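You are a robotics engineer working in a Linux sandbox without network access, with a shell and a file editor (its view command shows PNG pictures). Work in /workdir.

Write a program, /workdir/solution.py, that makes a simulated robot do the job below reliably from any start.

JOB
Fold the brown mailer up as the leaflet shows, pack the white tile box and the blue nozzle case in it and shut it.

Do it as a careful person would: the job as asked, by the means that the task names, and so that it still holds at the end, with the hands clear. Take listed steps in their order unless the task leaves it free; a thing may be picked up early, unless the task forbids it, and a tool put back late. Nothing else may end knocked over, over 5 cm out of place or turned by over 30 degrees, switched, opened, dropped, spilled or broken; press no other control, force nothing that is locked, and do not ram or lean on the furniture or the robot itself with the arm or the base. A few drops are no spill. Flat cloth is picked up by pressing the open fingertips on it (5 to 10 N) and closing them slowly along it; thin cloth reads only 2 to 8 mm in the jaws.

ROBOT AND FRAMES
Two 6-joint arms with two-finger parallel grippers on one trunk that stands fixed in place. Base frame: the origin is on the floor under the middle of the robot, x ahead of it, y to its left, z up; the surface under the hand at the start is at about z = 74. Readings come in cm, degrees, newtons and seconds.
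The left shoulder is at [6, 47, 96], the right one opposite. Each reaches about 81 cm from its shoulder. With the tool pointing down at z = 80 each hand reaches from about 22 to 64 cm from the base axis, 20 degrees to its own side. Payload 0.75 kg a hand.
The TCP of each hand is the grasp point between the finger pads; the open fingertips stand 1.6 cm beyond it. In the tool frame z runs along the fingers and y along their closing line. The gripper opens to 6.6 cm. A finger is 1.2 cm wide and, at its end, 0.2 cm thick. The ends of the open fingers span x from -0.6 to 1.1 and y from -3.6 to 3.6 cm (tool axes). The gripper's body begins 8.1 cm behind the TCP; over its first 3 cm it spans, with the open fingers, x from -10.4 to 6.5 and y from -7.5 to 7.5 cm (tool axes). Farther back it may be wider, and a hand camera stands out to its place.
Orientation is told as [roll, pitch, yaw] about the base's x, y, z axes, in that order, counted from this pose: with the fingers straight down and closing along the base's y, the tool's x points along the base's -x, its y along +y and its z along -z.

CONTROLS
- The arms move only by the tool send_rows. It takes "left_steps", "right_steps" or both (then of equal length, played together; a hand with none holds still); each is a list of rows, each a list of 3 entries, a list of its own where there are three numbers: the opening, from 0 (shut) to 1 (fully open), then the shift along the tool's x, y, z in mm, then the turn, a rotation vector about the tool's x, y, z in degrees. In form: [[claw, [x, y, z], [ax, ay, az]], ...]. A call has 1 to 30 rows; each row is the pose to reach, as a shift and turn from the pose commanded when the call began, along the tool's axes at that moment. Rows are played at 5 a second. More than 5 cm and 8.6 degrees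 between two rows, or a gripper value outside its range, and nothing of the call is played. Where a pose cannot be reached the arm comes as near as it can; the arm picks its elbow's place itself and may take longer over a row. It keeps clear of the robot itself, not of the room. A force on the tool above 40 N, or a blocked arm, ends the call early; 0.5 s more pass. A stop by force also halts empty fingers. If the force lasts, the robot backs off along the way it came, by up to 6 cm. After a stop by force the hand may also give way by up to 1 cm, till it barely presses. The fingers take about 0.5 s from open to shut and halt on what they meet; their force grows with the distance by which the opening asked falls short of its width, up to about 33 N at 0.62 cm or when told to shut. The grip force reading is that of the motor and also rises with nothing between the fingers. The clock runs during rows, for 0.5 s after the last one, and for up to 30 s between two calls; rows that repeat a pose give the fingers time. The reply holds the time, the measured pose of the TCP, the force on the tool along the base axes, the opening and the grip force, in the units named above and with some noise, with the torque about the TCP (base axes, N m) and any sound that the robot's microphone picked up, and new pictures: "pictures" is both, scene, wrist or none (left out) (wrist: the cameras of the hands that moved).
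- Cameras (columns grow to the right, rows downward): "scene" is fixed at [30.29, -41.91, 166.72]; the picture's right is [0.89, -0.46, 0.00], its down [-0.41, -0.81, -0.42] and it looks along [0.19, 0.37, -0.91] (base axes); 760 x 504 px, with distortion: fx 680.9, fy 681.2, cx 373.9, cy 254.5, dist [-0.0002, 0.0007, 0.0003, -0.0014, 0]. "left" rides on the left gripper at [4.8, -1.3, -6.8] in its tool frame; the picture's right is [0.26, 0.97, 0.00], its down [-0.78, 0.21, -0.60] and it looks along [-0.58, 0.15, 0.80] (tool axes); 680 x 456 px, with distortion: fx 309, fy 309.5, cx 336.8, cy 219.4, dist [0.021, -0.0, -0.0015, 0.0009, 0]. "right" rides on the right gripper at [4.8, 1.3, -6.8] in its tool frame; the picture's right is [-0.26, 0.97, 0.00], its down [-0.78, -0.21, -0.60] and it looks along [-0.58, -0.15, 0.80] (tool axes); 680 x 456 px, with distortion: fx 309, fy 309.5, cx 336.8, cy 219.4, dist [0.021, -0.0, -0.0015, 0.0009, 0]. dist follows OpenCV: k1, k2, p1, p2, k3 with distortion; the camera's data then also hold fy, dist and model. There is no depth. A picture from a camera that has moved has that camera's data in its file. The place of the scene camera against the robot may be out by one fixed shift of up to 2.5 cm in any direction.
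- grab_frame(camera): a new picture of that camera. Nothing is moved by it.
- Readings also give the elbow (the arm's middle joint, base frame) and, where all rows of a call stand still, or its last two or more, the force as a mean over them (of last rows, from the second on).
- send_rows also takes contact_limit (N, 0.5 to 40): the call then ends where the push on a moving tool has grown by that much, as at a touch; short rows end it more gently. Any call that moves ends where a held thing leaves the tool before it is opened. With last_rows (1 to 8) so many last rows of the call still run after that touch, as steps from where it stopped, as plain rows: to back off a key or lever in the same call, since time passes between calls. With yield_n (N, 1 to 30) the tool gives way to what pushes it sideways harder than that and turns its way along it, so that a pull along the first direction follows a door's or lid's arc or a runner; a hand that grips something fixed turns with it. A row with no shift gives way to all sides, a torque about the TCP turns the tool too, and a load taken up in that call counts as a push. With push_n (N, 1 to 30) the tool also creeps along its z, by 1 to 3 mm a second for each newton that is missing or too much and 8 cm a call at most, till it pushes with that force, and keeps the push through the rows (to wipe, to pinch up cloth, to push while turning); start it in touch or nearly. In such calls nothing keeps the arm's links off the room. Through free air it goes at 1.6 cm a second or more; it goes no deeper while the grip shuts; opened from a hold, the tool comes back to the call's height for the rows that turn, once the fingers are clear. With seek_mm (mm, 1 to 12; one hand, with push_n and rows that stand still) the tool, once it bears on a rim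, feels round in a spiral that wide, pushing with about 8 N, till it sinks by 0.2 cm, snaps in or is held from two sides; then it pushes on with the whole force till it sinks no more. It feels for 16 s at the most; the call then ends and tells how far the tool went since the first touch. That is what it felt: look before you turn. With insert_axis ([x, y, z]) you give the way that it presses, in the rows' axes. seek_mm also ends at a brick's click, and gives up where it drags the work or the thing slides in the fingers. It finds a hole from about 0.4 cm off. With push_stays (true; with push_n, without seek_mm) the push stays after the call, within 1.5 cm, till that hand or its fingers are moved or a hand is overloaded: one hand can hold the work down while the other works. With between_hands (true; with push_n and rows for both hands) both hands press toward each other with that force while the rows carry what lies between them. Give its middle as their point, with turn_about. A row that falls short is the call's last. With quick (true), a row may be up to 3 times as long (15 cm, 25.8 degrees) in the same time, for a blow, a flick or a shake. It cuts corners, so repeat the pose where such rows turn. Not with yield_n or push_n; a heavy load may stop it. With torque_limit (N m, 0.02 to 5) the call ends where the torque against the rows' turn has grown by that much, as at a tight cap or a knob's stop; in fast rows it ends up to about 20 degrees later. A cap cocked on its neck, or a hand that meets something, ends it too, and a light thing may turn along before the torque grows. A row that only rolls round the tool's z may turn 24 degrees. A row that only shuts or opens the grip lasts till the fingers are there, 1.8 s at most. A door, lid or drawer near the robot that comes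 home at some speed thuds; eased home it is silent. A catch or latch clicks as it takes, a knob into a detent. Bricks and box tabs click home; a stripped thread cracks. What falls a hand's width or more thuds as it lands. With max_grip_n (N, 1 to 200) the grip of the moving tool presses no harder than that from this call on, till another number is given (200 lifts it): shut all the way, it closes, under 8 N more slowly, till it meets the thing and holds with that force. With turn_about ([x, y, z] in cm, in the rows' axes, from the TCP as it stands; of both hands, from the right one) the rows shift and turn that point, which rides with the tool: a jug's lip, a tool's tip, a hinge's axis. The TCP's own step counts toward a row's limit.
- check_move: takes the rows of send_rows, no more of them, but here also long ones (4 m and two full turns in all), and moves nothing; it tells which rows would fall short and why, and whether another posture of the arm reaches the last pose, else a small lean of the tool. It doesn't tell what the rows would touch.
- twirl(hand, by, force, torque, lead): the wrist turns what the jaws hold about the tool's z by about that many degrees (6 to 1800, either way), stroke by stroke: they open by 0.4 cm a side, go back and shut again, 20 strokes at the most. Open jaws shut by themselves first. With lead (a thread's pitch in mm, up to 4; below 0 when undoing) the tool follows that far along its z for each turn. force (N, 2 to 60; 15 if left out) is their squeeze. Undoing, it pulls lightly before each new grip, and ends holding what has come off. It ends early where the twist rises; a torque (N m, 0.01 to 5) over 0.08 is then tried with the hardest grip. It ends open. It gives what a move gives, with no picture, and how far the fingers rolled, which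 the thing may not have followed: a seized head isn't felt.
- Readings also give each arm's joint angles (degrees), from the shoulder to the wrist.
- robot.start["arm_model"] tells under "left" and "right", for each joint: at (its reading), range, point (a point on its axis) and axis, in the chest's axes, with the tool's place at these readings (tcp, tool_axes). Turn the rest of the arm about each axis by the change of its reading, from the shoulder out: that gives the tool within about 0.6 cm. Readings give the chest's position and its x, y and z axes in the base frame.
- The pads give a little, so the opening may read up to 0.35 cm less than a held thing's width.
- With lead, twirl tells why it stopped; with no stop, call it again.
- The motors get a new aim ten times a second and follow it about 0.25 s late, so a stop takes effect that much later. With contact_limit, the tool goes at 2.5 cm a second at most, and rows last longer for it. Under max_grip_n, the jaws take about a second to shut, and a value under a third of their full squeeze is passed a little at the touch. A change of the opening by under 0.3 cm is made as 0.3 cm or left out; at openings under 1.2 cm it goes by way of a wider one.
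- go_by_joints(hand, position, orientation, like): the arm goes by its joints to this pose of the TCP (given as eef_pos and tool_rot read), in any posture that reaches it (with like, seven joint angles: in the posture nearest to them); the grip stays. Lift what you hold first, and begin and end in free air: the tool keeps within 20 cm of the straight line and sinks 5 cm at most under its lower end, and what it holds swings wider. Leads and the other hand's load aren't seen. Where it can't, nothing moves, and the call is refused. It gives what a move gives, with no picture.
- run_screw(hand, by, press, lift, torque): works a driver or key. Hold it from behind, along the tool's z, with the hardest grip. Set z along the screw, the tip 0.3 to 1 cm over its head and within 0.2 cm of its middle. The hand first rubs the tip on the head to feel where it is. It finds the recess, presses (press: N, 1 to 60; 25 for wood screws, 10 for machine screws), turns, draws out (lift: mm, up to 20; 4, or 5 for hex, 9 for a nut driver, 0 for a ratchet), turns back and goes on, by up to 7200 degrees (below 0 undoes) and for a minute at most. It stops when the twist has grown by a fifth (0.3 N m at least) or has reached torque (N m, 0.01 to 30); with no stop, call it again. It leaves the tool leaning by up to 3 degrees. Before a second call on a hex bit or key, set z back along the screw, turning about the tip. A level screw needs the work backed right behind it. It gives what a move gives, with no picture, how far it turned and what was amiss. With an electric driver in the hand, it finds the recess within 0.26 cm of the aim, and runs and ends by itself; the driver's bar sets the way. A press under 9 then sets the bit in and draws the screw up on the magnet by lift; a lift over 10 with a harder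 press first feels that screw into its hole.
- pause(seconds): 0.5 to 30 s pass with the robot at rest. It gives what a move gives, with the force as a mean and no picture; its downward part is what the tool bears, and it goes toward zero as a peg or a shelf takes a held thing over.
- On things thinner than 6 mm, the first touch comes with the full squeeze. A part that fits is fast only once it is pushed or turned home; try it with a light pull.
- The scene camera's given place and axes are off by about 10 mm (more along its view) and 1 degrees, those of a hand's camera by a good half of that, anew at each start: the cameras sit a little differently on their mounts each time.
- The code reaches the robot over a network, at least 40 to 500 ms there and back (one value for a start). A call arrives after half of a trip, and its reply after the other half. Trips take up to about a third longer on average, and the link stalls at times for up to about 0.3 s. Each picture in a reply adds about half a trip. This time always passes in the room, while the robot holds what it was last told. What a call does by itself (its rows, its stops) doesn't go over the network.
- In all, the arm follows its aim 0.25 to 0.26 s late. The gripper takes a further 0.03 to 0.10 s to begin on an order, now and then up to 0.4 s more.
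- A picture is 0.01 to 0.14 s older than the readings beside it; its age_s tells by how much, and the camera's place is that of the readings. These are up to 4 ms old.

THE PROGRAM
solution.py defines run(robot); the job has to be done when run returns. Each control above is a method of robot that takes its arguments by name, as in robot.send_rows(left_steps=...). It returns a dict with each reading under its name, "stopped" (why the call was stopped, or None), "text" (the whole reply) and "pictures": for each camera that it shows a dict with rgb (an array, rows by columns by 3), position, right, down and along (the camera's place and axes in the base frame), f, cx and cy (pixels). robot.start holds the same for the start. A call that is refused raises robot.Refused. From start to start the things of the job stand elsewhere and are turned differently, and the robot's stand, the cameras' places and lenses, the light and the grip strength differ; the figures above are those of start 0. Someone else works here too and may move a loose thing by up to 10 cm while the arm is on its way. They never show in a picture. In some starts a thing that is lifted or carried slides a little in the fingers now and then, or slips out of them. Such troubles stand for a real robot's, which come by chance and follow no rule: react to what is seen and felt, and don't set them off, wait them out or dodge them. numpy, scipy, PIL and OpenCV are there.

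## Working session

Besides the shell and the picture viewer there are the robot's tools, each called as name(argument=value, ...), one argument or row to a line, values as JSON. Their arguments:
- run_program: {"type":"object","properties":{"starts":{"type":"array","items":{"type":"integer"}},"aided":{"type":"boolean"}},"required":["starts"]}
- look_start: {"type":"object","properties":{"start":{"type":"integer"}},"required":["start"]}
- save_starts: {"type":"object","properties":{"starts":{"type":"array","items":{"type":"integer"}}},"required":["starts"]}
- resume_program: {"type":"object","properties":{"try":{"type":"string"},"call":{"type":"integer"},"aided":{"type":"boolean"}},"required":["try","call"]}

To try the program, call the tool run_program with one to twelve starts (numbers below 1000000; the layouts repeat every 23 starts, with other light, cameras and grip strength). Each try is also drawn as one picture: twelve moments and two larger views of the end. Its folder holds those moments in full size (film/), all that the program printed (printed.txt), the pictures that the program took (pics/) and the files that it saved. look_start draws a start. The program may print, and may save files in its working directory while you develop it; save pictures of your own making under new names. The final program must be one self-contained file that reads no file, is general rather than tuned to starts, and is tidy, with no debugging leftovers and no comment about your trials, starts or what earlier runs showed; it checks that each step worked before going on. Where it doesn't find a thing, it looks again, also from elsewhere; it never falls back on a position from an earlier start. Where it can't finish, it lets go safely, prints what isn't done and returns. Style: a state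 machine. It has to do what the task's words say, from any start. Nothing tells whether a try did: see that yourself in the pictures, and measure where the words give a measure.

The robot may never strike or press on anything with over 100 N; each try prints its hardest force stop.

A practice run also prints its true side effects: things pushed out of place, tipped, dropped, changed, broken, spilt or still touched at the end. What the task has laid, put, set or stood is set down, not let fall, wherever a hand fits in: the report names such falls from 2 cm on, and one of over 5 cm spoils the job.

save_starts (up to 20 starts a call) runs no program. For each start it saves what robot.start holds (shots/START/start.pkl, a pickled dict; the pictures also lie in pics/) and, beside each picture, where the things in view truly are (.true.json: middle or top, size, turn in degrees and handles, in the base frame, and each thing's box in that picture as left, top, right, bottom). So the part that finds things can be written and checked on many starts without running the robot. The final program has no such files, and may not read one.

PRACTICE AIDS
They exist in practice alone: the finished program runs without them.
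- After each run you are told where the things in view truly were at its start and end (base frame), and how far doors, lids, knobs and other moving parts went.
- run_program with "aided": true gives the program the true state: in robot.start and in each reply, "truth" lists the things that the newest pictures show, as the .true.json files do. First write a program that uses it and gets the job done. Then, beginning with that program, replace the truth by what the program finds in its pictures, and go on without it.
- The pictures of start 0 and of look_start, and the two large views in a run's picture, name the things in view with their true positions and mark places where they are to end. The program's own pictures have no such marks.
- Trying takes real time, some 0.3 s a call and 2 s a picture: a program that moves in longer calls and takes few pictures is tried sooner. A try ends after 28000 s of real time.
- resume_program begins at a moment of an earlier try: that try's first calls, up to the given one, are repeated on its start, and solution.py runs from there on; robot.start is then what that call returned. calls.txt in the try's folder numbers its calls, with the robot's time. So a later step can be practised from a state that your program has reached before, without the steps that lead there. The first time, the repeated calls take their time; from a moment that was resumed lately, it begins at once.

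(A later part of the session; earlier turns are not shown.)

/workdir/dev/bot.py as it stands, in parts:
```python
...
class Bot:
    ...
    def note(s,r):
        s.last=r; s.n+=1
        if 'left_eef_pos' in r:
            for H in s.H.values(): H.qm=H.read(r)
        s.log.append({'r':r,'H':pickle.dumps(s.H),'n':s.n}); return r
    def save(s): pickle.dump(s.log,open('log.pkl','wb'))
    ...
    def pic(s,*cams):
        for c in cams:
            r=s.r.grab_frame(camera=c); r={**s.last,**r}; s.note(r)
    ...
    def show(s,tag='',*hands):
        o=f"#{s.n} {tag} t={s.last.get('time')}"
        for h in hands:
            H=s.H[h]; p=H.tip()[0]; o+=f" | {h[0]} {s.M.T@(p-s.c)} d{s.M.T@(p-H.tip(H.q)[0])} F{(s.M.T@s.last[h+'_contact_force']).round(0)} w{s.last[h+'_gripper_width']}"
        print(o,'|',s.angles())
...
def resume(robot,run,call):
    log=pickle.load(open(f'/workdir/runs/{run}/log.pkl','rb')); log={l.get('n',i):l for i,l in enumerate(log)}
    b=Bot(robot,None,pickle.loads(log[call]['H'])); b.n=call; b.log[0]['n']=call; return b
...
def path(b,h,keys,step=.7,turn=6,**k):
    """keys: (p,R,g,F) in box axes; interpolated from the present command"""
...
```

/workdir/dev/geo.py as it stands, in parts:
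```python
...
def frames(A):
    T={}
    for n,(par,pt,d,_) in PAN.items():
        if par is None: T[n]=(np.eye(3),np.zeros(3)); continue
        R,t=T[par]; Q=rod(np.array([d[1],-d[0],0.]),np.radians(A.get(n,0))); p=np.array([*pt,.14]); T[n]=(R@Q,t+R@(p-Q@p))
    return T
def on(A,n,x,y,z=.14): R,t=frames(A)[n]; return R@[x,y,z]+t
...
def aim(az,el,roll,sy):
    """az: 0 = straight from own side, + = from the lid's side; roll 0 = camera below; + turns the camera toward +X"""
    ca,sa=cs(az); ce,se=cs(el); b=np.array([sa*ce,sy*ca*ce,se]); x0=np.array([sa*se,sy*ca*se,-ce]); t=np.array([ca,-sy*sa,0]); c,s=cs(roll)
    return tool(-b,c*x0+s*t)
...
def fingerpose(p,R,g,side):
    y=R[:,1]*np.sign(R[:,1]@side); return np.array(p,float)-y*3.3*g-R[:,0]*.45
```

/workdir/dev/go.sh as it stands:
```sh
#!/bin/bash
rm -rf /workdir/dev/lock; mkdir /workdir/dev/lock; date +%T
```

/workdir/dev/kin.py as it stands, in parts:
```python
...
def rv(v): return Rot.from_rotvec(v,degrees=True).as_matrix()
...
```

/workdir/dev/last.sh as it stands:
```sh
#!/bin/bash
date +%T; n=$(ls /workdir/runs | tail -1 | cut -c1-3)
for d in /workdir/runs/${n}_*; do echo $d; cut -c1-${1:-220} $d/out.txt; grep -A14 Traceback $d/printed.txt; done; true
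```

View /workdir/start0/pics/000_scene.png

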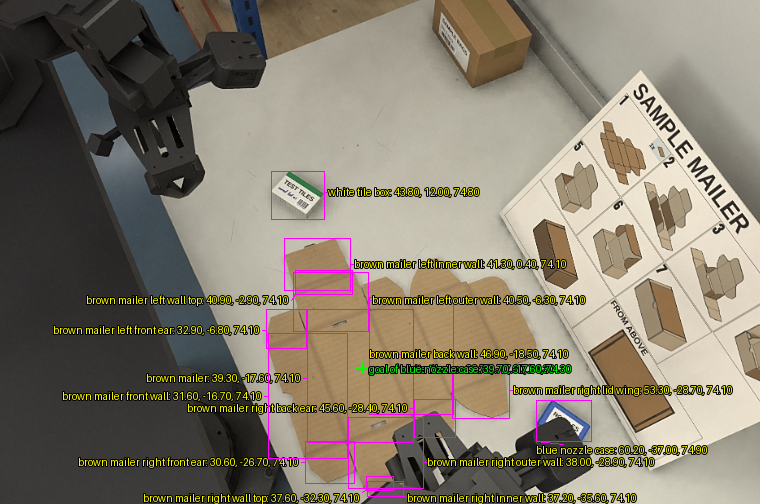

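```bash
cd /workdir; ls runs; cat runs/017_start11/out.txt | cut -c1-220; cat runs/009_start11/out.txt | cut -c1-220; ls runs/009_start11 runs/019_start11; ls shots/11 shots/11/pics; cat shots/11/pics/*scene.true.json | head -c 3000
```

```text
003_start0
004_start11
004_start6
005_start11
006_start11
007_start11
008_start11
009_start11
010_start11
011_start11
012_start11
013_start11
014_start11
015_start11
016_start11
017_start11
018_start11
019_start11
variant 0
#5 edge t=14.4 | r [ 7.81 -8.75  1.92] d[ 0.16  0.18 -0.14] F[ 7. -4. -8.] w6.59 | box[32.1, 5.3, 74.2] -93.0 t0 RBE=12
#6 pried t=16.7 | r [ 7.79 -8.    3.54] d[ 0.14 -0.03 -0.31] F[ 3. -5. -5.] w6.59 | box[32.1, 5.4, 74.2] -93.0 t0 RBE=37
#7 off t=18.7 | r [ 7.61 -8.7   4.29] d[-0.04 -0.14 -0.09] F[10. 11. -7.] w6.59 | box[32.1, 5.4, 74.2] -93.0 t0 RBE=15
#11 low t=27.2 | r [  8.11 -11.38   2.09] d[-0.14  0.11  0.12] F[1. 1. 4.] w4.02 | box[32.1, 5.2, 74.2] -94.0 t0 RBE=15
#12 under t=30.0 | r [ 8.79 -7.84  2.36] d[ 0.54 -0.36  0.09] F[-5. -9.  5.] w4.02 | box[32.3, 5.4, 74.2] -92.0 t0 RBE=41
#13 pinch 17.6 t=32.9 | r [ 8.34 -9.06  1.24] d[ 0.09 -0.06  0.24] F[-1. -0.  4.] w0.31 | box[32.3, 5.5, 74.2] -92.0 t0 RBE=43
#14 15 8.0 t=34.4 | r [ 7.91 -9.25  1.89] d[ 0.06 -0.17 -0.19] F[  7.   9. -11.] w0.35 | box[32.2, 5.4, 74.3] -93.0 t2 RBE=43 FW=1 BW=2
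#15 30 9.2 t=36.4 | r [ 7.52 -9.42  2.56] d[ 0.23 -0.23 -0.18] F[  9.   8. -10.] w0.51 | box[32.1, 5.3, 74.5] -94.0 t3 RBE=40 LFE=1 LOW=2 FW=2 BW=7
#16 60 9.1 t=38.5 | r [ 6.56 -9.59  3.54] d[ 0.62 -0.21 -0.  ] F[  9.  10. -10.] w1.09 | box[32.0, 5.2, 74.7] -94.0 t4 RBE=37 LFE=2 LOW=3 FW=3 BW=21
#17 90 7.3 t=41.1 | r [ 5.16 -9.86  3.73] d[ 0.52 -0.36 -0.01] F[  8.   6. -10.] w1.48 | box[32.1, 5.3, 74.7] -94.0 t4 RBE=23 LFE=3 LOW=3 FW=2 BW=55 LBE=-1
#19 110 5.7 t=44.4 | r [  4.39 -10.03   3.53] d[ 0.59 -0.59 -0.14] F[  9.   4. -10.] w1.36 | box[32.1, 5.3, 74.8] -94.0 t4 RBE=11 LFE=3 LOW=3 FW=2 LBE=-3 BW=81
IK FAIL right [34.59 -5.59 78.51] [  44.48   35.53  113.84  108.47   32.01 -175.  ] 0.002318838709142421 5.228413697468093
IK FAIL right [34.41 -5.56 78.45] [  44.71   35.54  114.06  109.05   31.96 -175.  ] 0.004477314611718884 10.116936637754273
IK FAIL right [34.23 -5.52 78.38] [  44.95   35.54  114.28  109.63   31.92 -175.  ] 0.0066259748497624026 15.006068922527854
#20 130 6.5 t=46.6 | r [  4.08 -10.07   3.47] d[ 1.21 -0.75  0.11] F[ 11.   6. -10.] w1.33 | box[32.1, 5.3, 74.8] -94.0 t4 RBE=8 LFE=3 LOW=3 FW=2 LBE=-2 BW=89
IK FAIL right [34.11 -5.49 78.29] [  45.11   35.62  114.42  110.14   31.91 -175.  ] 0.0023026555393349957 5.230147297526929
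IK FAIL right [33.98 -5.47 78.2 ] [  45.28   35.71  114.56  110.65   31.91 -175.  ] 0.004591310410190699 10.460167878550791
IK FAIL right [33.85 -5.45 78.11] [  45.44   35.8   114.69  111.16   31.91 -175.  ] 0.006865269989537838 15.690155303551018
IK FAIL right [33.72 -5.42 78.01] [  45.61   35.89  114.83  111.68   31.91 -175.  ] 0.009123816161555645 20.92019427345119
IK FAIL right [33.59 -5.4  77.92] [  45.78   35.97  114.96  112.19   31.92 -175.  ] 0.011366205910735132 26.150358913008365
IK FAIL right [33.46 -5.37 77.83] [  45.94   36.07  115.09  112.71   31.92 -175.  ] 0.013591670517944052 31.380711140703546
IK FAIL right [33.33 -5.35 77.73] [  46.11   36.16  115.22  113.23   31.93 -175.  ] 0.01579941540763833 36.61129914368228
#21 150 5.7 t=49.5 | r [  3.89 -10.2    2.82] d[ 1.91 -0.99  0.11] F[ 7. -3.  3.] w1.25 | box[32.0, 5.3, 74.5] -94.0 t3 RBE=10 LFE=2 LOW=1 FW=2 LBE=-2 BW=89
IK FAIL right [33.29 -5.34 77.67] [  46.18   36.25  115.27  113.51   31.95 -175.  ] 0.0022158798855742307 5.147560291959938
IK FAIL right [33.23 -5.33 77.59] [  46.25   36.34  115.31  113.79   31.97 -175.  ] 0.004420501497276847 10.294939083860763
IK FAIL right [33.17 -5.32 77.52] [  46.32   36.44  115.36  114.07   32.   -175.  ] 0.006613678472009902 15.442184896959898
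IK FAIL right [33.12 -5.31 77.45] [  46.39   36.53  115.4   114.35   32.02 -175.  ] 0.008795213534998144 20.589340117284713
IK FAIL right [33.06 -5.3  77.38] [  46.47   36.62  115.45  114.63   32.04 -175.  ] 0.01096489844734438 25.736440455925685
IK FAIL right [33.  -5.3 77.3] [  46.54   36.72  115.49  114.92   32.07 -175.  ] 0.013122514191437569 30.883514467226295
IK FAIL right [32.95 -5.29 77.23] [  46.61   36.81  115.53  115.2    32.1  -175.  ] 0.01526783139314281 36.03058313029818
IK FAIL right [32.89 -5.28 77.16] [  46.68   36.91  115.58  115.48   32.12 -175.  ] 0.01740061098197573 41.177659499239
IK FAIL right [32.84 -5.27 77.09] [  46.75   37.    115.62  115.77   32.15 -175.  ] 0.019520605087596076 46.32474842730788
IK FAIL right [32.78 -5.26 77.01] [  46.82   37.1   115.66  116.05   32.18 -175.  ] 0.0216275582150167 51.47184636998268
#22 165 5.6 t=52.8 | r [  3.7  -10.25   2.26] d[ 2.27 -1.09  0.27] F[ 6. -5.  5.] w1.21 | box[32.0, 5.3, 74.2] -94.0 t0 RBE=13 LFE=1 LOW=1 LBE=-2 BW=91
IK FAIL right [33.08 -5.31 77.29] [  46.44   36.77  115.41  114.78   32.09 -175.  ] 0.0012862356842172342 3.0261443077739187
IK FAIL right [33.37 -5.36 77.57] [  46.07   36.45  115.14  113.5    32.03 -175.  ] 0.0025943328516852965 6.038647342087456
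IK FAIL right [33.66 -5.42 77.84] [  45.69   36.14  114.87  112.22   31.98 -175.  ] 0.00392195363540411 9.038658900390216
IK FAIL right [33.94 -5.47 78.11] [  45.32   35.84  114.58  110.93   31.94 -175.  ] 0.005266667713383873 12.027382663198908
IK FAIL right [34.23 -5.52 78.38] [  44.95   35.54  114.28  109.63   31.92 -175.  ] 0.006625974849831757 15.006068922527797
#24 130 6.0 t=55.4 | r [  4.1  -10.13   3.05] d[ 1.22 -0.81 -0.31] F[  2.  -1. -10.] w1.05 | box[32.0, 5.3, 74.6] -94.0 t3 RBE=3 LFE=2 LOW=2 FW=2 LBE=-2 BW=92
#25 85 5.9 t=58.0 | r [ 4.88 -9.73  3.67] d[ 0.03 -0.23 -0.06] F[-7. -8.  4.] w0.51 | box[32.1, 5.4, 74.8] -94.0 t4 RBE=11 LFE=3 LOW=3 FW=2 BW=72 LBE=-1
#26 free t=60.4 | r [  4.48 -13.81   3.95] d[-0.03  0.18  0.19] F[ 6.  6. -8.] w3.28 | box[32.1, 5.4, 74.2] -94.0 t0 LFE=1 RBE=18 LBE=-1
#1 pre t=2.4 | l [5.16 6.12 8.18] d[0.16 0.12 0.17] F[ 2. -1.  3.] w0.0 | r [ 7.2  -9.76  7.27] d[-0.2  -0.02  0.04] F[1. 2. 4.] w6.59 | box[32.0, 5.1, 74.1] -94.0 t0 
#2 near t=4.7 | l [6.31 6.06 0.56] d[0.31 0.06 0.26] F[-7.  5.  4.] w0.0 | r [ 7.24 -9.84  1.83] d[-0.16 -0.1  -0.1 ] F[-2. -4.  5.] w6.59 | box[32.0, 5.1, 74.1] -94.0 t0 
#5 press t=8.7 | l [6.35 6.15 0.24] d[ 0.35  0.15 -0.06] F[-2.  0. 18.] w0.0 | r [ 7.36 -9.71  1.85] d[-0.04  0.03 -0.08] F[ 7.  8. -4.] w6.59 | box[32.0, 5.1, 74.2] -94.0 t0 
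#6 down t=10.7 | r [ 7.47 -9.7   1.19] d[ 0.07 -0.06  0.2 ] F[ -9. -11.   7.] w6.59 | box[32.0, 5.1, 74.2] -94.0 t0 
#7 in t=13.4 | r [ 7.8  -9.22  1.23] d[ 0.4  -0.78 -0.21] F[ -7. -14.   4.] w6.59 | box[32.0, 5.1, 74.2] -94.0 t0 RBE=1
#8 go 15 t=15.5 | r [ 7.87 -9.15  1.66] d[ 0.47 -0.82 -0.59] F[ 1. -2. -9.] w6.59 | box[32.1, 5.1, 74.2] -93.0 t0 RBE=7
#9 go 30 t=17.9 | r [ 8.01 -8.9   2.56] d[ 0.61 -0.92 -0.53] F[-1. -5. -7.] w6.59 | box[32.1, 5.0, 74.2] -93.0 t0 RBE=19
#10 go 45 t=20.2 | r [ 8.22 -8.31  3.66] d[ 0.82 -0.89 -0.15] F[-0. -5. -5.] w6.59 | box[32.2, 5.0, 74.2] -92.0 t0 RBE=36
#13 go 60 t=23.4 | r [ 8.39 -7.23  4.71] d[ 0.99 -0.64  0.51] F[ -9. -17.  11.] w6.59 | box[32.3, 5.0, 74.2] -92.0 t0 RBE=55
#14 back 20 t=25.6 | r [ 8.41 -8.93  2.25] d[ 1.01 -0.89 -0.22] F[ 1. -4.  7.] w6.59 | box[32.3, 5.0, 74.2] -92.0 t0 RBE=14
#15 wait t=31.5 | box[32.3, 5.0, 74.2] -92.0 t0 RBE=12
#16 go 90 t=35.7 | r [ 8.4  -4.99  5.55] d[ 1.   -0.05  0.92] F[ -5. -11.   7.] w6.59 | box[32.4, 5.0, 74.2] -91.0 t0 RBE=87
#17 back 20 t=38.4 | r [ 8.48 -8.8   2.53] d[ 1.08 -0.75  0.06] F[ 2. -4.  6.] w6.59 | box[32.4, 5.0, 74.2] -91.0 t0 RBE=18
#18 wait t=44.3 | box[32.4, 5.0, 74.2] -91.0 t0 RBE=16
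#19 go 120 t=49.6 | r [ 7.78 -3.01  4.62] d[0.38 0.28 0.43] F[-4. -7.  3.] w6.59 | box[32.4, 5.0, 74.2] -91.0 t0 RBE=120
#20 back 50 t=52.4 | r [ 7.38 -7.17  3.64] d[-0.01 -0.1  -0.22] F[10. 13. -6.] w6.59 | box[32.4, 5.0, 74.2] -91.0 t0 RBE=62
#21 wait t=58.3 | box[32.4, 5.0, 74.2] -91.0 t0 RBE=62
#22 go 150 t=63.6 | r [ 7.45 -2.    3.2 ] d[0.06 0.08 0.22] F[ -7. -11.   3.] w6.59 | box[32.4, 5.0, 74.2] -91.0 t0 RBE=148
#23 back 80 t=66.3 | r [ 7.34 -5.63  4.29] d[-0.05 -0.12 -0.3 ] F[11. 13. -7.] w6.59 | box[32.4, 5.0, 74.2] -91.0 t0 RBE=78
#24 wait t=72.2 | box[32.4, 5.0, 74.2] -91.0 t0 RBE=78
#25 go 170 t=77.2 | r [ 7.45 -1.56  2.2 ] d[0.05 0.13 0.29] F[ -8. -12.   6.] w6.59 | box[32.4, 5.0, 74.2] -91.0 t0 RBE=166
#26 back 100 t=79.9 | r [ 7.36 -4.52  4.23] d[-0.04 -0.15 -0.35] F[10. 12. -6.] w6.59 | box[32.4, 5.0, 74.2] -91.0 t0 RBE=99
#27 wait t=85.9 | box[32.4, 5.0, 74.2] -91.0 t0 RBE=98
#30 away t=90.1 | r [  7.35 -11.01   5.16] d[-0.05 -0.07 -0.08] F[ 9. 11. -5.] w6.59 | box[32.4, 5.0, 74.2] -91.0 t0 RBE=90
#31 wait t=121.0 | box[32.4, 5.0, 74.2] -92.0 t0 RBE=90
#32 wait t=151.9 | box[32.4, 5.0, 74.2] -92.0 t0 RBE=90
#33 wait t=182.8 | box[32.4, 5.0, 74.2] -92.0 t0 RBE=90
runs/009_start11:
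calls.txt
film
film.png
log.pkl
out.txt
pics
printed.txt
solution.py

runs/019_start11:
calls.txt
film
film.png
log.pkl
out.txt
pics
printed.txt
solution.py
shots/11:
pics
start.pkl

shots/11/pics:
000_left.json
000_left.png
000_left.true.json
000_right.json
000_right.png
000_right.true.json
000_scene.json
000_scene.png
000_scene.true.json
{"time_s": 0.0, "things": [{"name": "brown mailer", "centre": [32.0, 5.1, 74.1], "size": [16.6, 9.3, 0.3], "yaw": -94.0, "tilt": 0, "foot_top_z": [74.0, 74.3], "box": [302, 199, 409, 305]}, {"name": "white tile box", "centre": [40.5, 28.8, 74.8], "size": [7.0, 4.5, 1.7], "yaw": -66.0, "tilt": 0, "foot_top_z": [74.0, 75.7], "box": [267, 108, 314, 146]}, {"name": "brown mailer inside", "top": [32.4, 5.1, 74.3], "size": [12.2, 6.6], "yaw": -94.0}, {"name": "blue nozzle case", "centre": [42.2, -24.0, 74.9], "size": [6.0, 4.0, 1.8], "yaw": -121.0, "tilt": 0, "foot_top_z": [74.0, 75.8]}, {"name": "brown mailer right inner wall", "centre": [30.8, -13.0, 74.1], "handles": [[30.6, -15.2, 74.1]], "moves": "turns", "axis": [-1.0, 0.07, 0.0], "pivot": [31.0, -10.0, 74.1], "now": -0.0, "shut_open": [90.0, 0.0], "box": [398, 306, 456, 359]}, {"name": "brown mailer right wall top", "centre": [31.0, -9.7, 74.1], "moves": "turns", "axis": [-1.0, 0.07, 0.0], "pivot": [31.0, -9.3, 74.1], "now": -0.0, "shut_open": [90.0, 0.0], "box": [395, 306, 423, 334]}, {"name": "brown mailer left inner wall", "centre": [33.2, 23.1, 74.1], "handles": [[33.4, 25.4, 74.1]], "moves": "turns", "axis": [1.0, -0.07, 0.0], "pivot": [33.0, 20.2, 74.1], "now": -0.0, "shut_open": [90.0, 0.0], "box": [256, 151, 314, 206]}, {"name": "brown mailer right outer wall", "centre": [31.2, -6.3, 74.1], "moves": "turns", "axis": [-1.0, 0.07, 0.0], "pivot": [31.4, -3.2, 74.1], "now": -0.0,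 "shut_open": [90.0, 0.0], "box": [369, 268, 434, 333]}, {"name": "brown mailer right back ear", "centre": [38.9, -5.4, 74.1], "handles": [[38.4, -6.8, 74.1]], "moves": "turns", "axis": [-1.0, 0.07, 0.0], "pivot": [39.2, -3.4, 74.1], "now": 0.0, "shut_open": [90.0, 0.0], "box": [409, 261, 434, 281]}, {"name": "brown mailer left wall top", "centre": [33.0, 19.8, 74.1], "moves": "turns", "axis": [1.0, -0.07, 0.0], "pivot": [33.0, 19.5, 74.1], "now": -0.0, "shut_open": [90.0, 0.0], "box": [278, 173, 317, 208]}, {"name": "brown mailer left back ear", "centre": [40.2, 14.6, 74.1], "handles": [[39.9, 16.0, 74.1]], "moves": "turns", "axis": [1.0, -0.07, 0.0], "pivot": [40.3, 12.5, 74.1], "now": 0.0, "shut_open": [90.0, 0.0], "box": [330, 167, 368, 199]}, {"name": "brown mailer left outer wall", "centre": [32.8, 16.5, 74.1], "moves": "turns", "axis": [1.0, -0.07, 0.0], "pivot": [32.6, 13.4, 74.1], "now": -0.0, "shut_open": [90.0, 0.0], "box": [278, 174, 342, 235]}, {"name": "brown mailer right front ear", "centre": [23.8, -4.4, 74.1], "handles": [[24.1, -5.8, 74.1]], "moves": "turns", "axis": [-1.0, 0.07, 0.0], "pivot": [23.7, -2.4, 74.1], "now": -0.0, "shut_open": [90.0, 0.0], "box": [342, 305, 382, 340]}, {"name": "brown mailer left lid wing", "centre": [47.8, 13.5, 74.1], "handles": [[48.8, 15.6, 74.1]], "moves": "turns", "axis": [1.0, -0.07, 0.0], "pivot": [47.5, 11.3, 74.1], "now": 0.0, "shut_open": [90.0, 0.0], "box": [367, 136, 407, 179]}, {"name": "brown mailer right lid wing", "centre": [46.5, -5.3, 74.1], "handles"
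```

```bash
cd /workdir; ls /tmp/*.png; ls runs/003_start0/pics runs/004_start11/pics | head -60; cat dev/rect.py | head -40
```

```text
/tmp/004_start11.png
/tmp/a.png
/tmp/m0.png
/tmp/m1.png
/tmp/m2.png
/tmp/m3.png
runs/003_start0/pics:
000_left.json
000_left.png
000_right.json
000_right.png
000_scene.json
000_scene.png
003_right.json
003_right.png
003_scene.json
003_scene.png
004_right.json
004_right.png
005_right.json
005_right.png
006_right.json
006_right.png
008_right.json
008_right.png
009_scene.json
009_scene.png
010_left.json
010_left.png

runs/004_start11/pics:
000_left.json
000_left.png
000_right.json
000_right.png
000_scene.json
000_scene.png
001_scene.json
001_scene.png
002_left.json
002_left.png
003_left.json
003_left.png
005_left.json
005_left.png
006_left.json
006_left.png
008_left.json
008_left.png
009_left.json
009_left.png
011_left.json
011_left.png
012_left.json
012_left.png
013_left.json
013_left.png
015_left.json
015_left.png
016_left.json
016_left.png
018_left.json
018_left.png
019_left.json
019_left.png
021_left.json
import json, numpy as np, cv2, pickle,sys
def proj(c,P):
    d=P-np.array(c['position']); z=d@np.array(c['along']); x=d@np.array(c['right'])/z; y=d@np.array(c['down'])/z
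    k1,k2,p1,p2,k3=c['dist']; r=x*x+y*y; q=1+k1*r+k2*r*r+k3*r**3
    return np.stack([c['f']*(x*q+2*p1*x*y+p2*(r+2*x*x))+c['cx'], c['fy']*(y*q+p1*(r+2*y*y)+2*p2*x*y)+c['cy']],-1)
def rect(im,c,cen,yaw,S=25):
    a=np.radians(yaw); X,Y=np.meshgrid(np.arange(28,-14,-1/S),np.arange(24,-24,-1/S),indexing='ij')
    P=np.stack([cen[0]+np.cos(a)*X-np.sin(a)*Y,cen[1]+np.sin(a)*X+np.cos(a)*Y,X*0+74.25],-1)
    uv=proj(c,P).astype(np.float32)
    return cv2.remap(im,uv[...,0],uv[...,1],cv2.INTER_CUBIC)
if __name__=='__main__':
    c=json.load(open('shots/22/pics/000_scene.json')); im=cv2.imread('shots/22/pics/000_scene.png')
    r=rect(im,c,[39.4,-22.4],0)
    for k in range(-12,28,2):
        cv2.line(r,(0,(28-k)*25),(15,(28-k)*25),(0,0,255)); cv2.putText(r,str(k),(18,(28-k)*25+5),0,.5,(0,0,255))
    for k in range(-22,24,2):
        cv2.line(r,((24-k)*25,0),((24-k)*25,15),(0,0,255)); cv2.putText(r,str(k),((24-k)*25-8,30),0,.5,(0,0,255))
    cv2.imwrite('/tmp/a.png',r)
```

```bash
cd /workdir; python3 -c "
import cv2
im=cv2.imread('runs/003_start0/pics/000_scene.png'); c=im[60:480,480:760]
M=cv2.getRotationMatrix2D((140,210),52,2.6); M[:,2]+=[460,240]
cv2.imwrite('/tmp/a.png',cv2.warpAffine(c,M,(1200,900),flags=cv2.INTER_CUBIC))
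"
```

```text
(no output)
```

View /tmp/a.png

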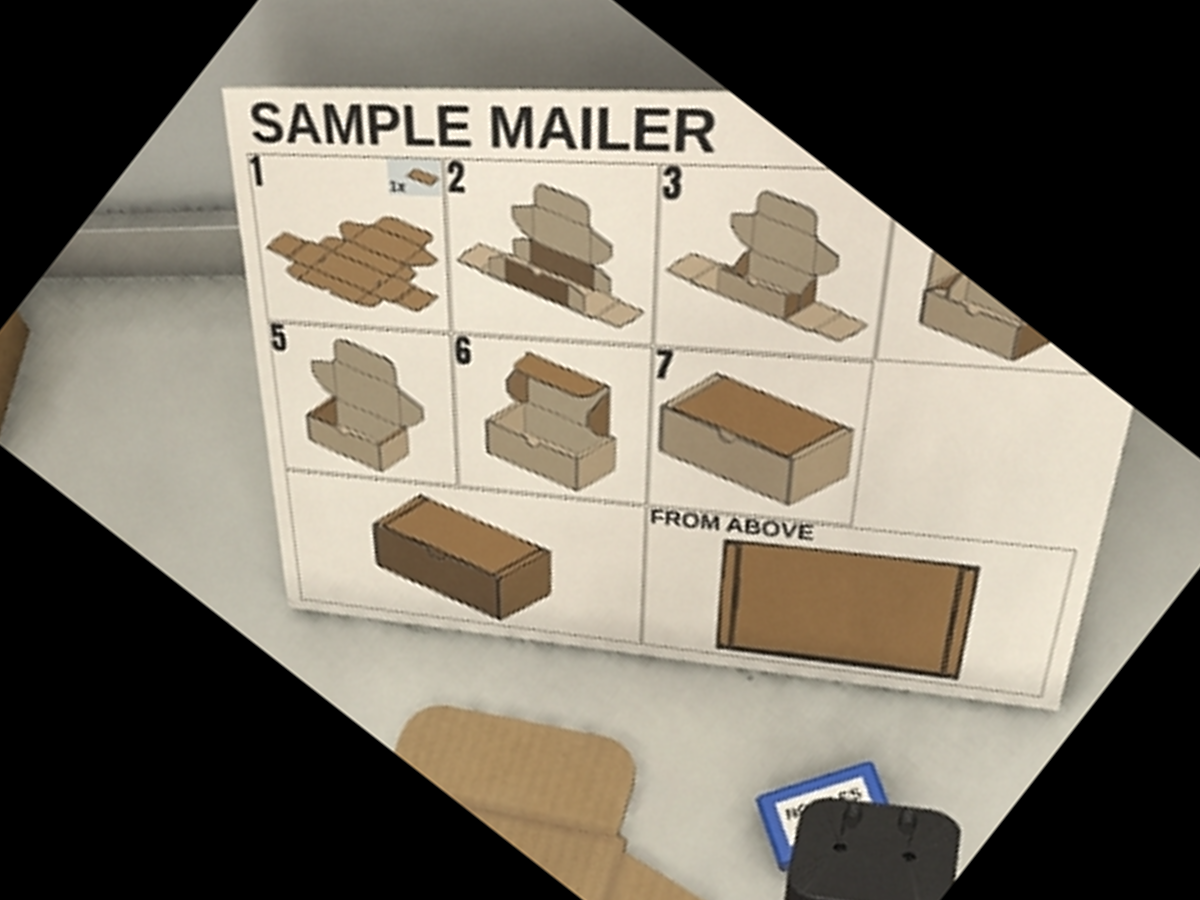

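```bash
cd /workdir; cut -c1-200 runs/019_start11/out.txt; cat runs/019_start11/calls.txt | tail -45 | cut -c1-100; cut -c1-200 runs/018_start11/out.txt
```

```text
#12 in t=29.9 | r [ 9.01 -7.54  3.11] d[ 0.27 -0.08  0.09] F[-7. -8.  5.] w6.59 | box[32.2, 5.1, 74.2] -93.0 t1 RBE=30 FW=1
#13 root t=31.4 | r [ 9.02 -6.68  2.99] d[ 0.27 -0.02 -0.03] F[ -6. -12.   4.] w6.59 | box[32.2, 5.2, 74.2] -93.0 t1 RBE=35 FW=1 BW=1
#14 up t=33.6 | r [ 9.05 -6.51  3.22] d[ 0.3  -0.45 -0.65] F[  2.  -5. -14.] w6.59 | box[32.2, 5.2, 74.3] -93.0 t2 RBE=36 FW=2 BW=4
#15 20 t=35.1 | r [ 9.07 -5.56  3.52] d[ 1.05 -1.11 -0.49] F[ -6. -15.   4.] w6.59 | box[32.6, 5.7, 74.3] -90.0 t2 RBE=34 FW=2 BW=8
#16 45 t=37.1 | r [ 7.   -6.15  4.38] d[ 1.29 -1.18 -0.78] F[ 12.   5. -15.] w6.59 | box[32.7, 5.7, 74.4] -90.0 t3 RBE=31 FW=3 BW=26
#17 70 t=39.1 | r [ 4.95 -7.15  4.74] d[ 1.65 -1.31 -0.56] F[ 13.   2. -13.] w6.59 | box[32.7, 5.7, 74.4] -90.0 t3 RBE=20 FW=3 BW=52
#18 95 t=40.9 | r [ 2.92 -7.86  4.66] d[ 1.6  -1.29 -0.29] F[10. -1. -9.] w6.59 | box[32.7, 5.7, 74.3] -90.0 t2 RBE=18 FW=2 BW=81
#19 110 t=42.2 | r [ 1.8  -7.83  4.41] d[ 1.54 -1.11 -0.13] F[13.  3. -6.] w6.59 | box[32.7, 5.7, 74.3] -90.0 t2 RBE=18 FW=2 BW=99
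#20 125 t=43.6 | r [ 1.43 -7.67  4.33] d[ 2.13 -0.78  0.45] F[14.  5. -5.] w6.59 | box[32.5, 5.5, 74.3] -91.0 t2 RBE=18 FW=2 BW=100
#22 back t=46.4 | r [ 4.23 -5.84  5.12] d[0.32 0.01 0.14] F[-4. -5.  4.] w6.59 | box[32.5, 5.5, 74.3] -91.0 t2 FW=2 RBE=17 RLW=1 BW=64
#23 out t=48.1 | r [  5.17 -12.66   9.34] d[ 0.09 -0.14  0.12] F[ 7.  7. -9.] w6.59 | box[32.5, 5.4, 74.2] -92.0 t0 RLW=1 RBE=17 BW=49
#26 behind t=53.5 | r [10.01 -6.32  3.52] d[ 1.57 -1.1   0.11] F[-10. -14.   7.] w0.0 | box[33.0, 6.4, 74.2] -86.0 t0 RBE=17 RLW=4 BW=51 L=4
#27 push 90 t=55.6 | r [ 6.78 -6.34  4.41] d[ 1.67 -1.13 -0.43] F[ 19.   7. -10.] w0.0 | box[33.0, 6.5, 74.3] -85.0 t2 RBE=20 FW=2 RLW=-24 BW=87 L=-4
#28 push 120 t=57.4 | r [ 5.57 -6.73  4.67] d[ 2.83 -1.49  0.17] F[19.  5. -4.] w0.0 | box[32.8, 6.3, 74.5] -86.0 t4 RBE=20 FW=4 RLW=-24 BW=99 LOW=1 L=-2
#29 push 140 t=58.9 | r [ 5.58 -6.77  4.46] d[ 4.08 -1.58  0.84] F[18.  3. -0.] w0.0 | box[32.8, 6.3, 74.4] -87.0 t2 RBE=20 FW=2 RLW=-20 ROW=-1 BW=100 LOW=1 L=-2
#30 push 155 t=60.2 | r [ 5.52 -6.81  4.15] d[ 4.72 -1.65  1.44] F[15. -1.  7.] w0.0 | box[32.8, 6.3, 74.2] -87.0 t1 RBE=20 RLW=-19 ROW=-2 LFE=1 RWT=2 BW=104 LOW=1 L=-2
#31 push 168 t=61.5 | r [ 5.84 -6.78  3.96] d[ 5.44 -1.63  2.16] F[12. -9. 17.] w0.0 | box[32.8, 6.3, 74.2] -87.0 t0 RBE=19 RLW=-19 ROW=-1 LFE=1 RWT=2 BW=102 LOW=1 L=-2
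#33 back t=65.1 | r [ 8.96 -5.6   3.68] d[ 0.51 -0.41 -0.04] F[-13. -13.   5.] w0.0 | box[33.0, 6.6, 74.3] -85.0 t1 RBE=22 FW=1 RLW=-14 LFE=1 ROW=1 BW=63 L=2 RWT=1 LOW=1
#34 free t=67.5 | box[33.0, 6.6, 74.2] -85.0 t0 LFE=1 RLW=-7 RBE=17 LOW=1 RWT=1 BW=54
#37 free t=71.5 | box[33.0, 6.4, 74.2] -85.0 t0 RLW=-7 RBE=17 LFE=1 RWT=1 LOW=1 BW=54
0 76 ['every row is in reach', 'every row is in reach', 'left hand would fall short: ro', 'left hand would fall short: ro', "left hand would fall short: row 1 (row 1: the arm would meet the robot's bo
0 86 ['every row is in reach', 'every row is in reach', 'every row is in reach', 'every row is in reach', 'every row is in reach']
20 76 ['every row is in reach', 'every row is in reach', 'left hand would fall short: ro', 'left hand would fall short: ro', "left hand would fall short: row 1 (row 1: the arm would meet the robot's b
20 86 ['every row is in reach', 'every row is in reach', 'every row is in reach', 'every row is in reach', 'every row is in reach']
35 76 ['every row is in reach', 'every row is in reach', 'left hand would fall short: ro', 'left hand would fall short: ro', "left hand would fall short: row 1 (row 1: the arm would meet the robot's b
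35 86 ['every row is in reach', 'every row is in reach', 'every row is in reach', 'left hand would fall short: ro', "left hand would fall short: row 1 (row 1: the arm would meet the robot's body; shor
24 48.5 s grab_frame
25 51.4 s send_rows
26 53.5 s send_rows
27 55.6 s send_rows
28 57.4 s send_rows
29 58.9 s send_rows
30 60.2 s send_rows
31 61.5 s send_rows
32 62.0 s grab_frame
33 65.1 s send_rows
34 67.5 s send_rows
35 67.9 s grab_frame
36 68.5 s grab_frame
37 71.5 s send_rows
38 75.7 s send_rows
39 76.1 s check_move
40 76.5 s check_move
41 76.9 s check_move
42 77.4 s check_move
43 77.8 s check_move
44 78.2 s check_move
45 78.7 s check_move
46 79.1 s check_move
47 79.5 s check_move
48 79.9 s check_move
49 80.3 s check_move
50 80.7 s check_move
51 81.1 s check_move
52 81.5 s check_move
53 82.0 s check_move
54 82.4 s check_move
55 82.8 s check_move
56 83.2 s check_move
57 83.7 s check_move
58 84.1 s check_move
59 84.5 s check_move
60 85.0 s check_move
61 85.4 s check_move
62 85.8 s check_move
63 86.2 s check_move
64 86.6 s check_move
65 87.0 s check_move
66 87.4 s check_move
67 87.9 s check_move
68 88.3 s check_move
#16 pinch 18.5 t=39.0 | r [ 8.48 -8.92  1.39] d[0.24 0.15 0.19] F[-6. -6.  6.] w0.2 | box[32.7, 6.0, 74.3] -91.0 t0 RBE=43
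#17 15 18.6 t=40.7 | r [ 7.52 -8.91  2.04] d[-0.13  0.17  0.02] F[10.  8. -9.] w0.2 | box[31.0, 5.1, 74.4] -84.0 t2 RBE=44 BW=4
[ 41.14  40.88 100.47  83.55  29.6  -41.69]
#18 30 18.8 t=42.2 | r [ 6.9  -9.08  2.82] d[-0.22  0.1   0.18] F[ 8.  7. -9.] w0.23 | box[29.6, 3.9, 74.6] -77.0 t4 RBE=43 BW=10
[ 40.76  39.72 103.38  90.92  31.43 -61.44]
#19 60 21.9 t=44.4 | r [ 5.78 -9.27  3.69] d[-0.06  0.11  0.31] F[ 8.  7. -6.] w0.27 | box[27.3, 0.6, 74.6] -58.0 t5 RBE=50 BW=27 FW=5
[ 41.12  37.87 106.8   96.45  32.63 -95.18]
#20 90 20.6 t=47.4 | r [ 5.26 -9.64  4.03] d[ 0.62 -0.14  0.49] F[ 6.  5. -6.] w0.59 | box[27.0, -4.0, 74.4] -34.0 t2 RBE=67 BW=43 FW=2
[  41.58   36.45  109.32  100.25   31.95 -134.33]
#21 105 21.3 t=49.1 | r [ 5.87 -9.97  4.46] d[ 1.8  -0.51  0.96] F[10.  5. -5.] w0.97 | box[28.0, -4.7, 74.7] -31.0 t4 RBE=70 BW=48 FW=1
[  41.09   35.72  110.17  102.82   31.58 -152.61]
IK FAIL left [26.35 17.47 85.23] [  56.56    3.31  151.93  175.     24.95 -175.  ] 1.6 5
IK FAIL left [26.96 15.07 84.53] [  61.33    9.78  150.05  175.     33.92 -175.  ] 4.2 13
IK FAIL left [27.57 12.64 83.81] [  65.69   16.1   147.86  175.     42.58 -175.  ] 6.8 21
  !! ['left hand out of reach, approached as far as the arm can: row 4 (row 4: joint 4, 6 at its end (1 is at the shoulder); short by 4.2 cm and 6.0 degrees)']
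#27 neg 15 t=59.0 | r [ 6.77 -9.6   4.4 ] d[ 1.74 -0.15  0.86] F[-4. -4.  6.] w0.74 | box[28.4, -4.8, 74.7] -30.0 t4 RBE=59 BW=44 FW=1
#28 neg 30 t=61.0 | r [ 7.18 -9.47  4.42] d[ 1.79 -0.18  0.88] F[-5. -4.  6.] w1.09 | box[28.8, -4.9, 74.8] -28.0 t4 RBE=52 BW=44 LBE=1 FW=1
#29 neg 45 t=62.8 | r [ 7.37 -9.5   4.23] d[ 1.66 -0.44  0.69] F[-6. -6.  6.] w1.09 | box[29.0, -4.6, 74.9] -26.0 t5 RBE=42 BW=54 LBE=-1 FW=1
#33 lid 5 t=72.6 | l [ 3.    0.16 12.82] d[ 0.56 -0.11 -0.03] F[-7.  8.  3.] w0.0 | box[29.1, -4.8, 74.7] -26.0 t4 RBE=73 L=1 BW=63 LLW=1 FW=4 LBE=-1
#34 lid 7 t=74.6 | l [ 5.45  0.37 13.24] d[ 0.21 -0.33  0.36] F[-11.  10.   6.] w0.0 | box[29.4, -5.0, 74.9] -29.0 t5 RBE=74 ROW=1 L=2 BW=60 LLW=1 RFE=2 FW=4 LBE=-1
#35 lid 9 t=76.5 | l [ 8.51  1.1  13.32] d[ 0.55 -0.05  0.39] F[-10.  10.   7.] w0.0 | box[29.8, -4.8, 75.2] -34.0 t6 RBE=74 TF=-1 ROW=4 L=1 BW=59 RFE=4 LLW=1 FW=3 LBE=-1
```

```bash
cd /workdir; cat > solution.py <<'E'
import sys; sys.path.insert(0,'/workdir/dev')
from bot import *
def run(robot):
    b=resume(robot,'019_start11',19); b.c,b.M=np.array([32.15,5.15,74]),rv([0,0,-3]); h='right'
    try: body(b,robot,h)
    finally: b.save()
def body(b,robot,h):
    def pad(th,az,el,roll,N):
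        R=aim(az,el,roll,-1); A={'B':th}; n=frames(A)['B'][0]@[0,0,-1]
        return fingerpose(on(A,'B',8.6,-6.3,-.1),R,1,n),R,1,-n*N
    def wait(t):
        b.note(robot.pause(seconds=t)); b.pic('scene'); b.show(f'wait {t}',h)
    def off():
        path(b,h,[pad(95,15,34,-10,1),pad(70,10,32,-25,0),pad(40,5,32,-50,0)],step=1.2); b.pic('scene'); b.show('back',h)
    def go():
        path(b,h,[pad(70,10,32,-25,1.7),pad(95,15,34,-10,2),pad(110,15,36,-5,2)],step=1.2); b.pic('scene'); b.show('go',h)
    wait(15); off(); go(); wait(30); off(); wait(10); go(); wait(30); wait(30); off(); wait(20)
E
dev/go.sh
```

```text
09:06:38
```

resume_program(
  try="019_start11",
  call=19,
  aided=true,
)

```text
start 11: the program ran to its end; ended at 205 s after 22 calls; force stops 0; side effects: lab mailer front is still touched; picture: runs/020_start11/film.png
truly, at the start (base frame, cm): brown mailer middle [32.0, 5.1, 74.1], turned -94.0 degrees; white tile box middle [40.5, 28.8, 74.8], turned -66.0 degrees; brown mailer inside top [32.4, 5.1, 74.3], turned -94.0 degrees; blue nozzle case middle [42.2, -24.0, 74.9], turned -121.0 degrees; brown mailer right inner wall middle [30.8, -13.0, 74.1], turned to -0.0 degrees (shut 90.0, open 0.0); brown mailer right wall top middle [31.0, -9.7, 74.1], turned to -0.0 degrees (shut 90.0, open 0.0); brown mailer left inner wall middle [33.2, 23.1, 74.1], turned to -0.0 degrees (shut 90.0, open 0.0); brown mailer right outer wall middle [31.2, -6.3, 74.1], turned to -0.0 degrees (shut 90.0, open 0.0); brown mailer right back ear middle [38.9, -5.4, 74.1], turned to 0.0 degrees (shut 90.0, open 0.0); brown mailer left wall top middle [33.0, 19.8, 74.1], turned to -0.0 degrees (shut 90.0, open 0.0); brown mailer left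 back ear middle [40.2, 14.6, 74.1], turned to 0.0 degrees (shut 90.0, open 0.0); brown mailer left outer wall middle [32.8, 16.5, 74.1], turned to -0.0 degrees (shut 90.0, open 0.0); brown mailer right front ear middle [23.8, -4.4, 74.1], turned to -0.0 degrees (shut 90.0, open 0.0); brown mailer left lid wing middle [47.8, 13.5, 74.1], turned to 0.0 degrees (shut 90.0, open 0.0); brown mailer right lid wing middle [46.5, -5.3, 74.1], turned to 0.0 degrees (shut 90.0, open 0.0); brown mailer back wall middle [39.7, 4.6, 74.1], turned to -0.0 degrees (shut 90.0, open 0.0)
truly, at the end (base frame, cm): brown mailer middle [32.2, 5.1, 74.2], turned -93.0 degrees; white tile box middle [40.5, 28.8, 74.8], turned -66.0 degrees; brown mailer inside top [32.6, 5.1, 74.3], turned -93.0 degrees; blue nozzle case middle [42.2, -24.0, 74.9], turned -121.0 degrees; brown mailer front wall middle [24.6, 5.5, 74.1], turned to -0.0 degrees (shut 90.0, open 0.0); brown mailer right back ear middle [37.6, -5.2, 76.8], turned to 13.2 degrees (shut 90.0, open 0.0); brown mailer right lid wing middle [42.3, -4.9, 82.8], turned to 1.1 degrees (shut 90.0, open 0.0); brown mailer back wall middle [38.6, 4.7, 76.7], turned to 55.0 degrees (shut 90.0, open 0.0); brown mailer left front ear middle [25.3, 15.5, 74.2], turned to 0.1 degrees (shut 90.0, open 0.0); brown mailer lid middle [42.9, 4.5, 82.8], turned to -0.3 degrees (shut 90.0, open 0.0); brown mailer right outer wall middle [31.6, -6.3, 74.2], turned to 0.6 degrees (shut 90.0, open 0.0); brown mailer left outer wall middle [32.9, 16.5, 74.2], turned to 0.8 degrees (shut 90.0, open 0.0); brown mailer right wall top middle [31.4, -9.7, 74.2], turned to -0.0 degrees (shut 90.0, open 0.0); brown mailer left wall top middle [33.1, 19.9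, 74.2], turned to -0.0 degrees (shut 90.0, open 0.0); brown mailer right front ear middle [24.1, -4.5, 74.2], turned to 0.0 degrees (shut 90.0, open 0.0); brown mailer tuck flap middle [47.1, 4.2, 88.7], turned to -0.0 degrees (shut 90.0, open 0.0)
truly, parts that move: brown mailer right inner wall turns from 90 (shut) to 0 (open) degrees: -0 at the start, -0 to -0 on the way, -0 at the end; brown mailer right wall top turns from 90 (shut) to 0 (open) degrees: -0 at the start, -0 to -0 on the way, -0 at the end; brown mailer left inner wall turns from 90 (shut) to 0 (open) degrees: -0 at the start, -0 to -0 on the way, -0 at the end; brown mailer right outer wall turns from 90 (shut) to 0 (open) degrees: -0 at the start, -0 to 0.7 on the way, 0.6 at the end; brown mailer right back ear turns from 90 (shut) to 0 (open) degrees: 0 at the start, 0 to 35.7 on the way, 13.2 at the end; brown mailer left wall top turns from 90 (shut) to 0 (open) degrees: -0 at the start, -0 to -0 on the way, -0 at the end; brown mailer left back ear turns from 90 (shut) to 0 (open) degrees: 0 at the start, 0 to 0 on the way, 0 at the end; brown mailer left outer wall turns from 90 (shut) to 0 (open) degrees: -0 at the start, -0 to 0.9 on the way, 0.8 at the end
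```

```bash
cd /workdir; dev/last.sh
```

```text
09:20:00
/workdir/runs/020_start11
#21 wait 15 t=58.2 | r [ 1.54 -7.57  4.77] d[ 1.33 -0.9   0.24] F[ 9. -1. -4.] w6.59 | box[32.6, 5.6, 74.4] -90.0 t3 RBE=16 FW=3 BW=100
#23 back t=61.8 | r [ 6.27 -4.97  5.06] d[0.35 0.   0.17] F[-6. -7.  5.] w6.59 | box[32.6, 5.6, 74.2] -90.0 t0 RBE=16 BW=54
#25 go t=65.3 | r [ 1.2  -7.13  4.64] d[ 0.93 -0.4   0.11] F[ 13.   8. -10.] w6.59 | box[32.4, 5.4, 74.5] -91.0 t5 RBE=16 FW=5 RLW=1 BW=100 LOW=1
#27 wait 30 t=97.0 | r [ 0.99 -7.29  4.73] d[ 0.73 -0.57  0.19] F[ 6.  1. -5.] w6.59 | box[32.4, 5.3, 74.6] -92.0 t5 RBE=14 FW=5 RLW=1 BW=100 LOW=1
#29 back t=100.6 | r [ 6.16 -4.92  5.04] d[0.24 0.05 0.15] F[-6. -7.  6.] w6.59 | box[32.4, 5.3, 74.2] -92.0 t0 RBE=14 RLW=1 BW=54 ROW=1 LOW=1
#31 wait 10 t=112.1 | r [ 6.28 -4.83  4.99] d[0.35 0.13 0.1 ] F[-3. -2.  4.] w6.59 | box[32.4, 5.3, 74.2] -92.0 t0 RBE=14 RLW=1 BW=54 ROW=1 LOW=1
#33 go t=115.8 | r [ 0.85 -7.13  4.62] d[ 0.59 -0.4   0.08] F[ 14.   9. -10.] w6.59 | box[32.3, 5.2, 74.5] -93.0 t4 RBE=14 FW=4 RLW=1 BW=101 LOW=1
#35 wait 30 t=147.3 | r [ 0.65 -7.26  4.76] d[ 0.39 -0.53  0.22] F[ 6.  1. -4.] w6.59 | box[32.2, 5.1, 74.5] -93.0 t5 RBE=13 FW=5 RLW=1 BW=101 LOW=1
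#37 wait 30 t=178.9 | r [ 0.61 -7.28  4.84] d[ 0.35 -0.56  0.31] F[ 5. -2. -3.] w6.59 | box[32.2, 5.1, 74.5] -93.0 t5 RBE=13 FW=5 RLW=1 BW=101 LOW=1
#39 back t=182.4 | r [ 6.04 -4.92  5.08] d[0.11 0.05 0.19] F[-6. -7.  6.] w6.59 | box[32.2, 5.1, 74.2] -93.0 t0 RBE=13 RLW=1 BW=55 ROW=1 LOW=1
#41 wait 20 t=204.0 | r [ 6.22 -4.84  5.  ] d[0.3  0.12 0.11] F[-2. -2.  3.] w6.59 | box[32.2, 5.1, 74.2] -93.0 t0 RBE=13 RLW=1 BW=55 ROW=1 LOW=1
```

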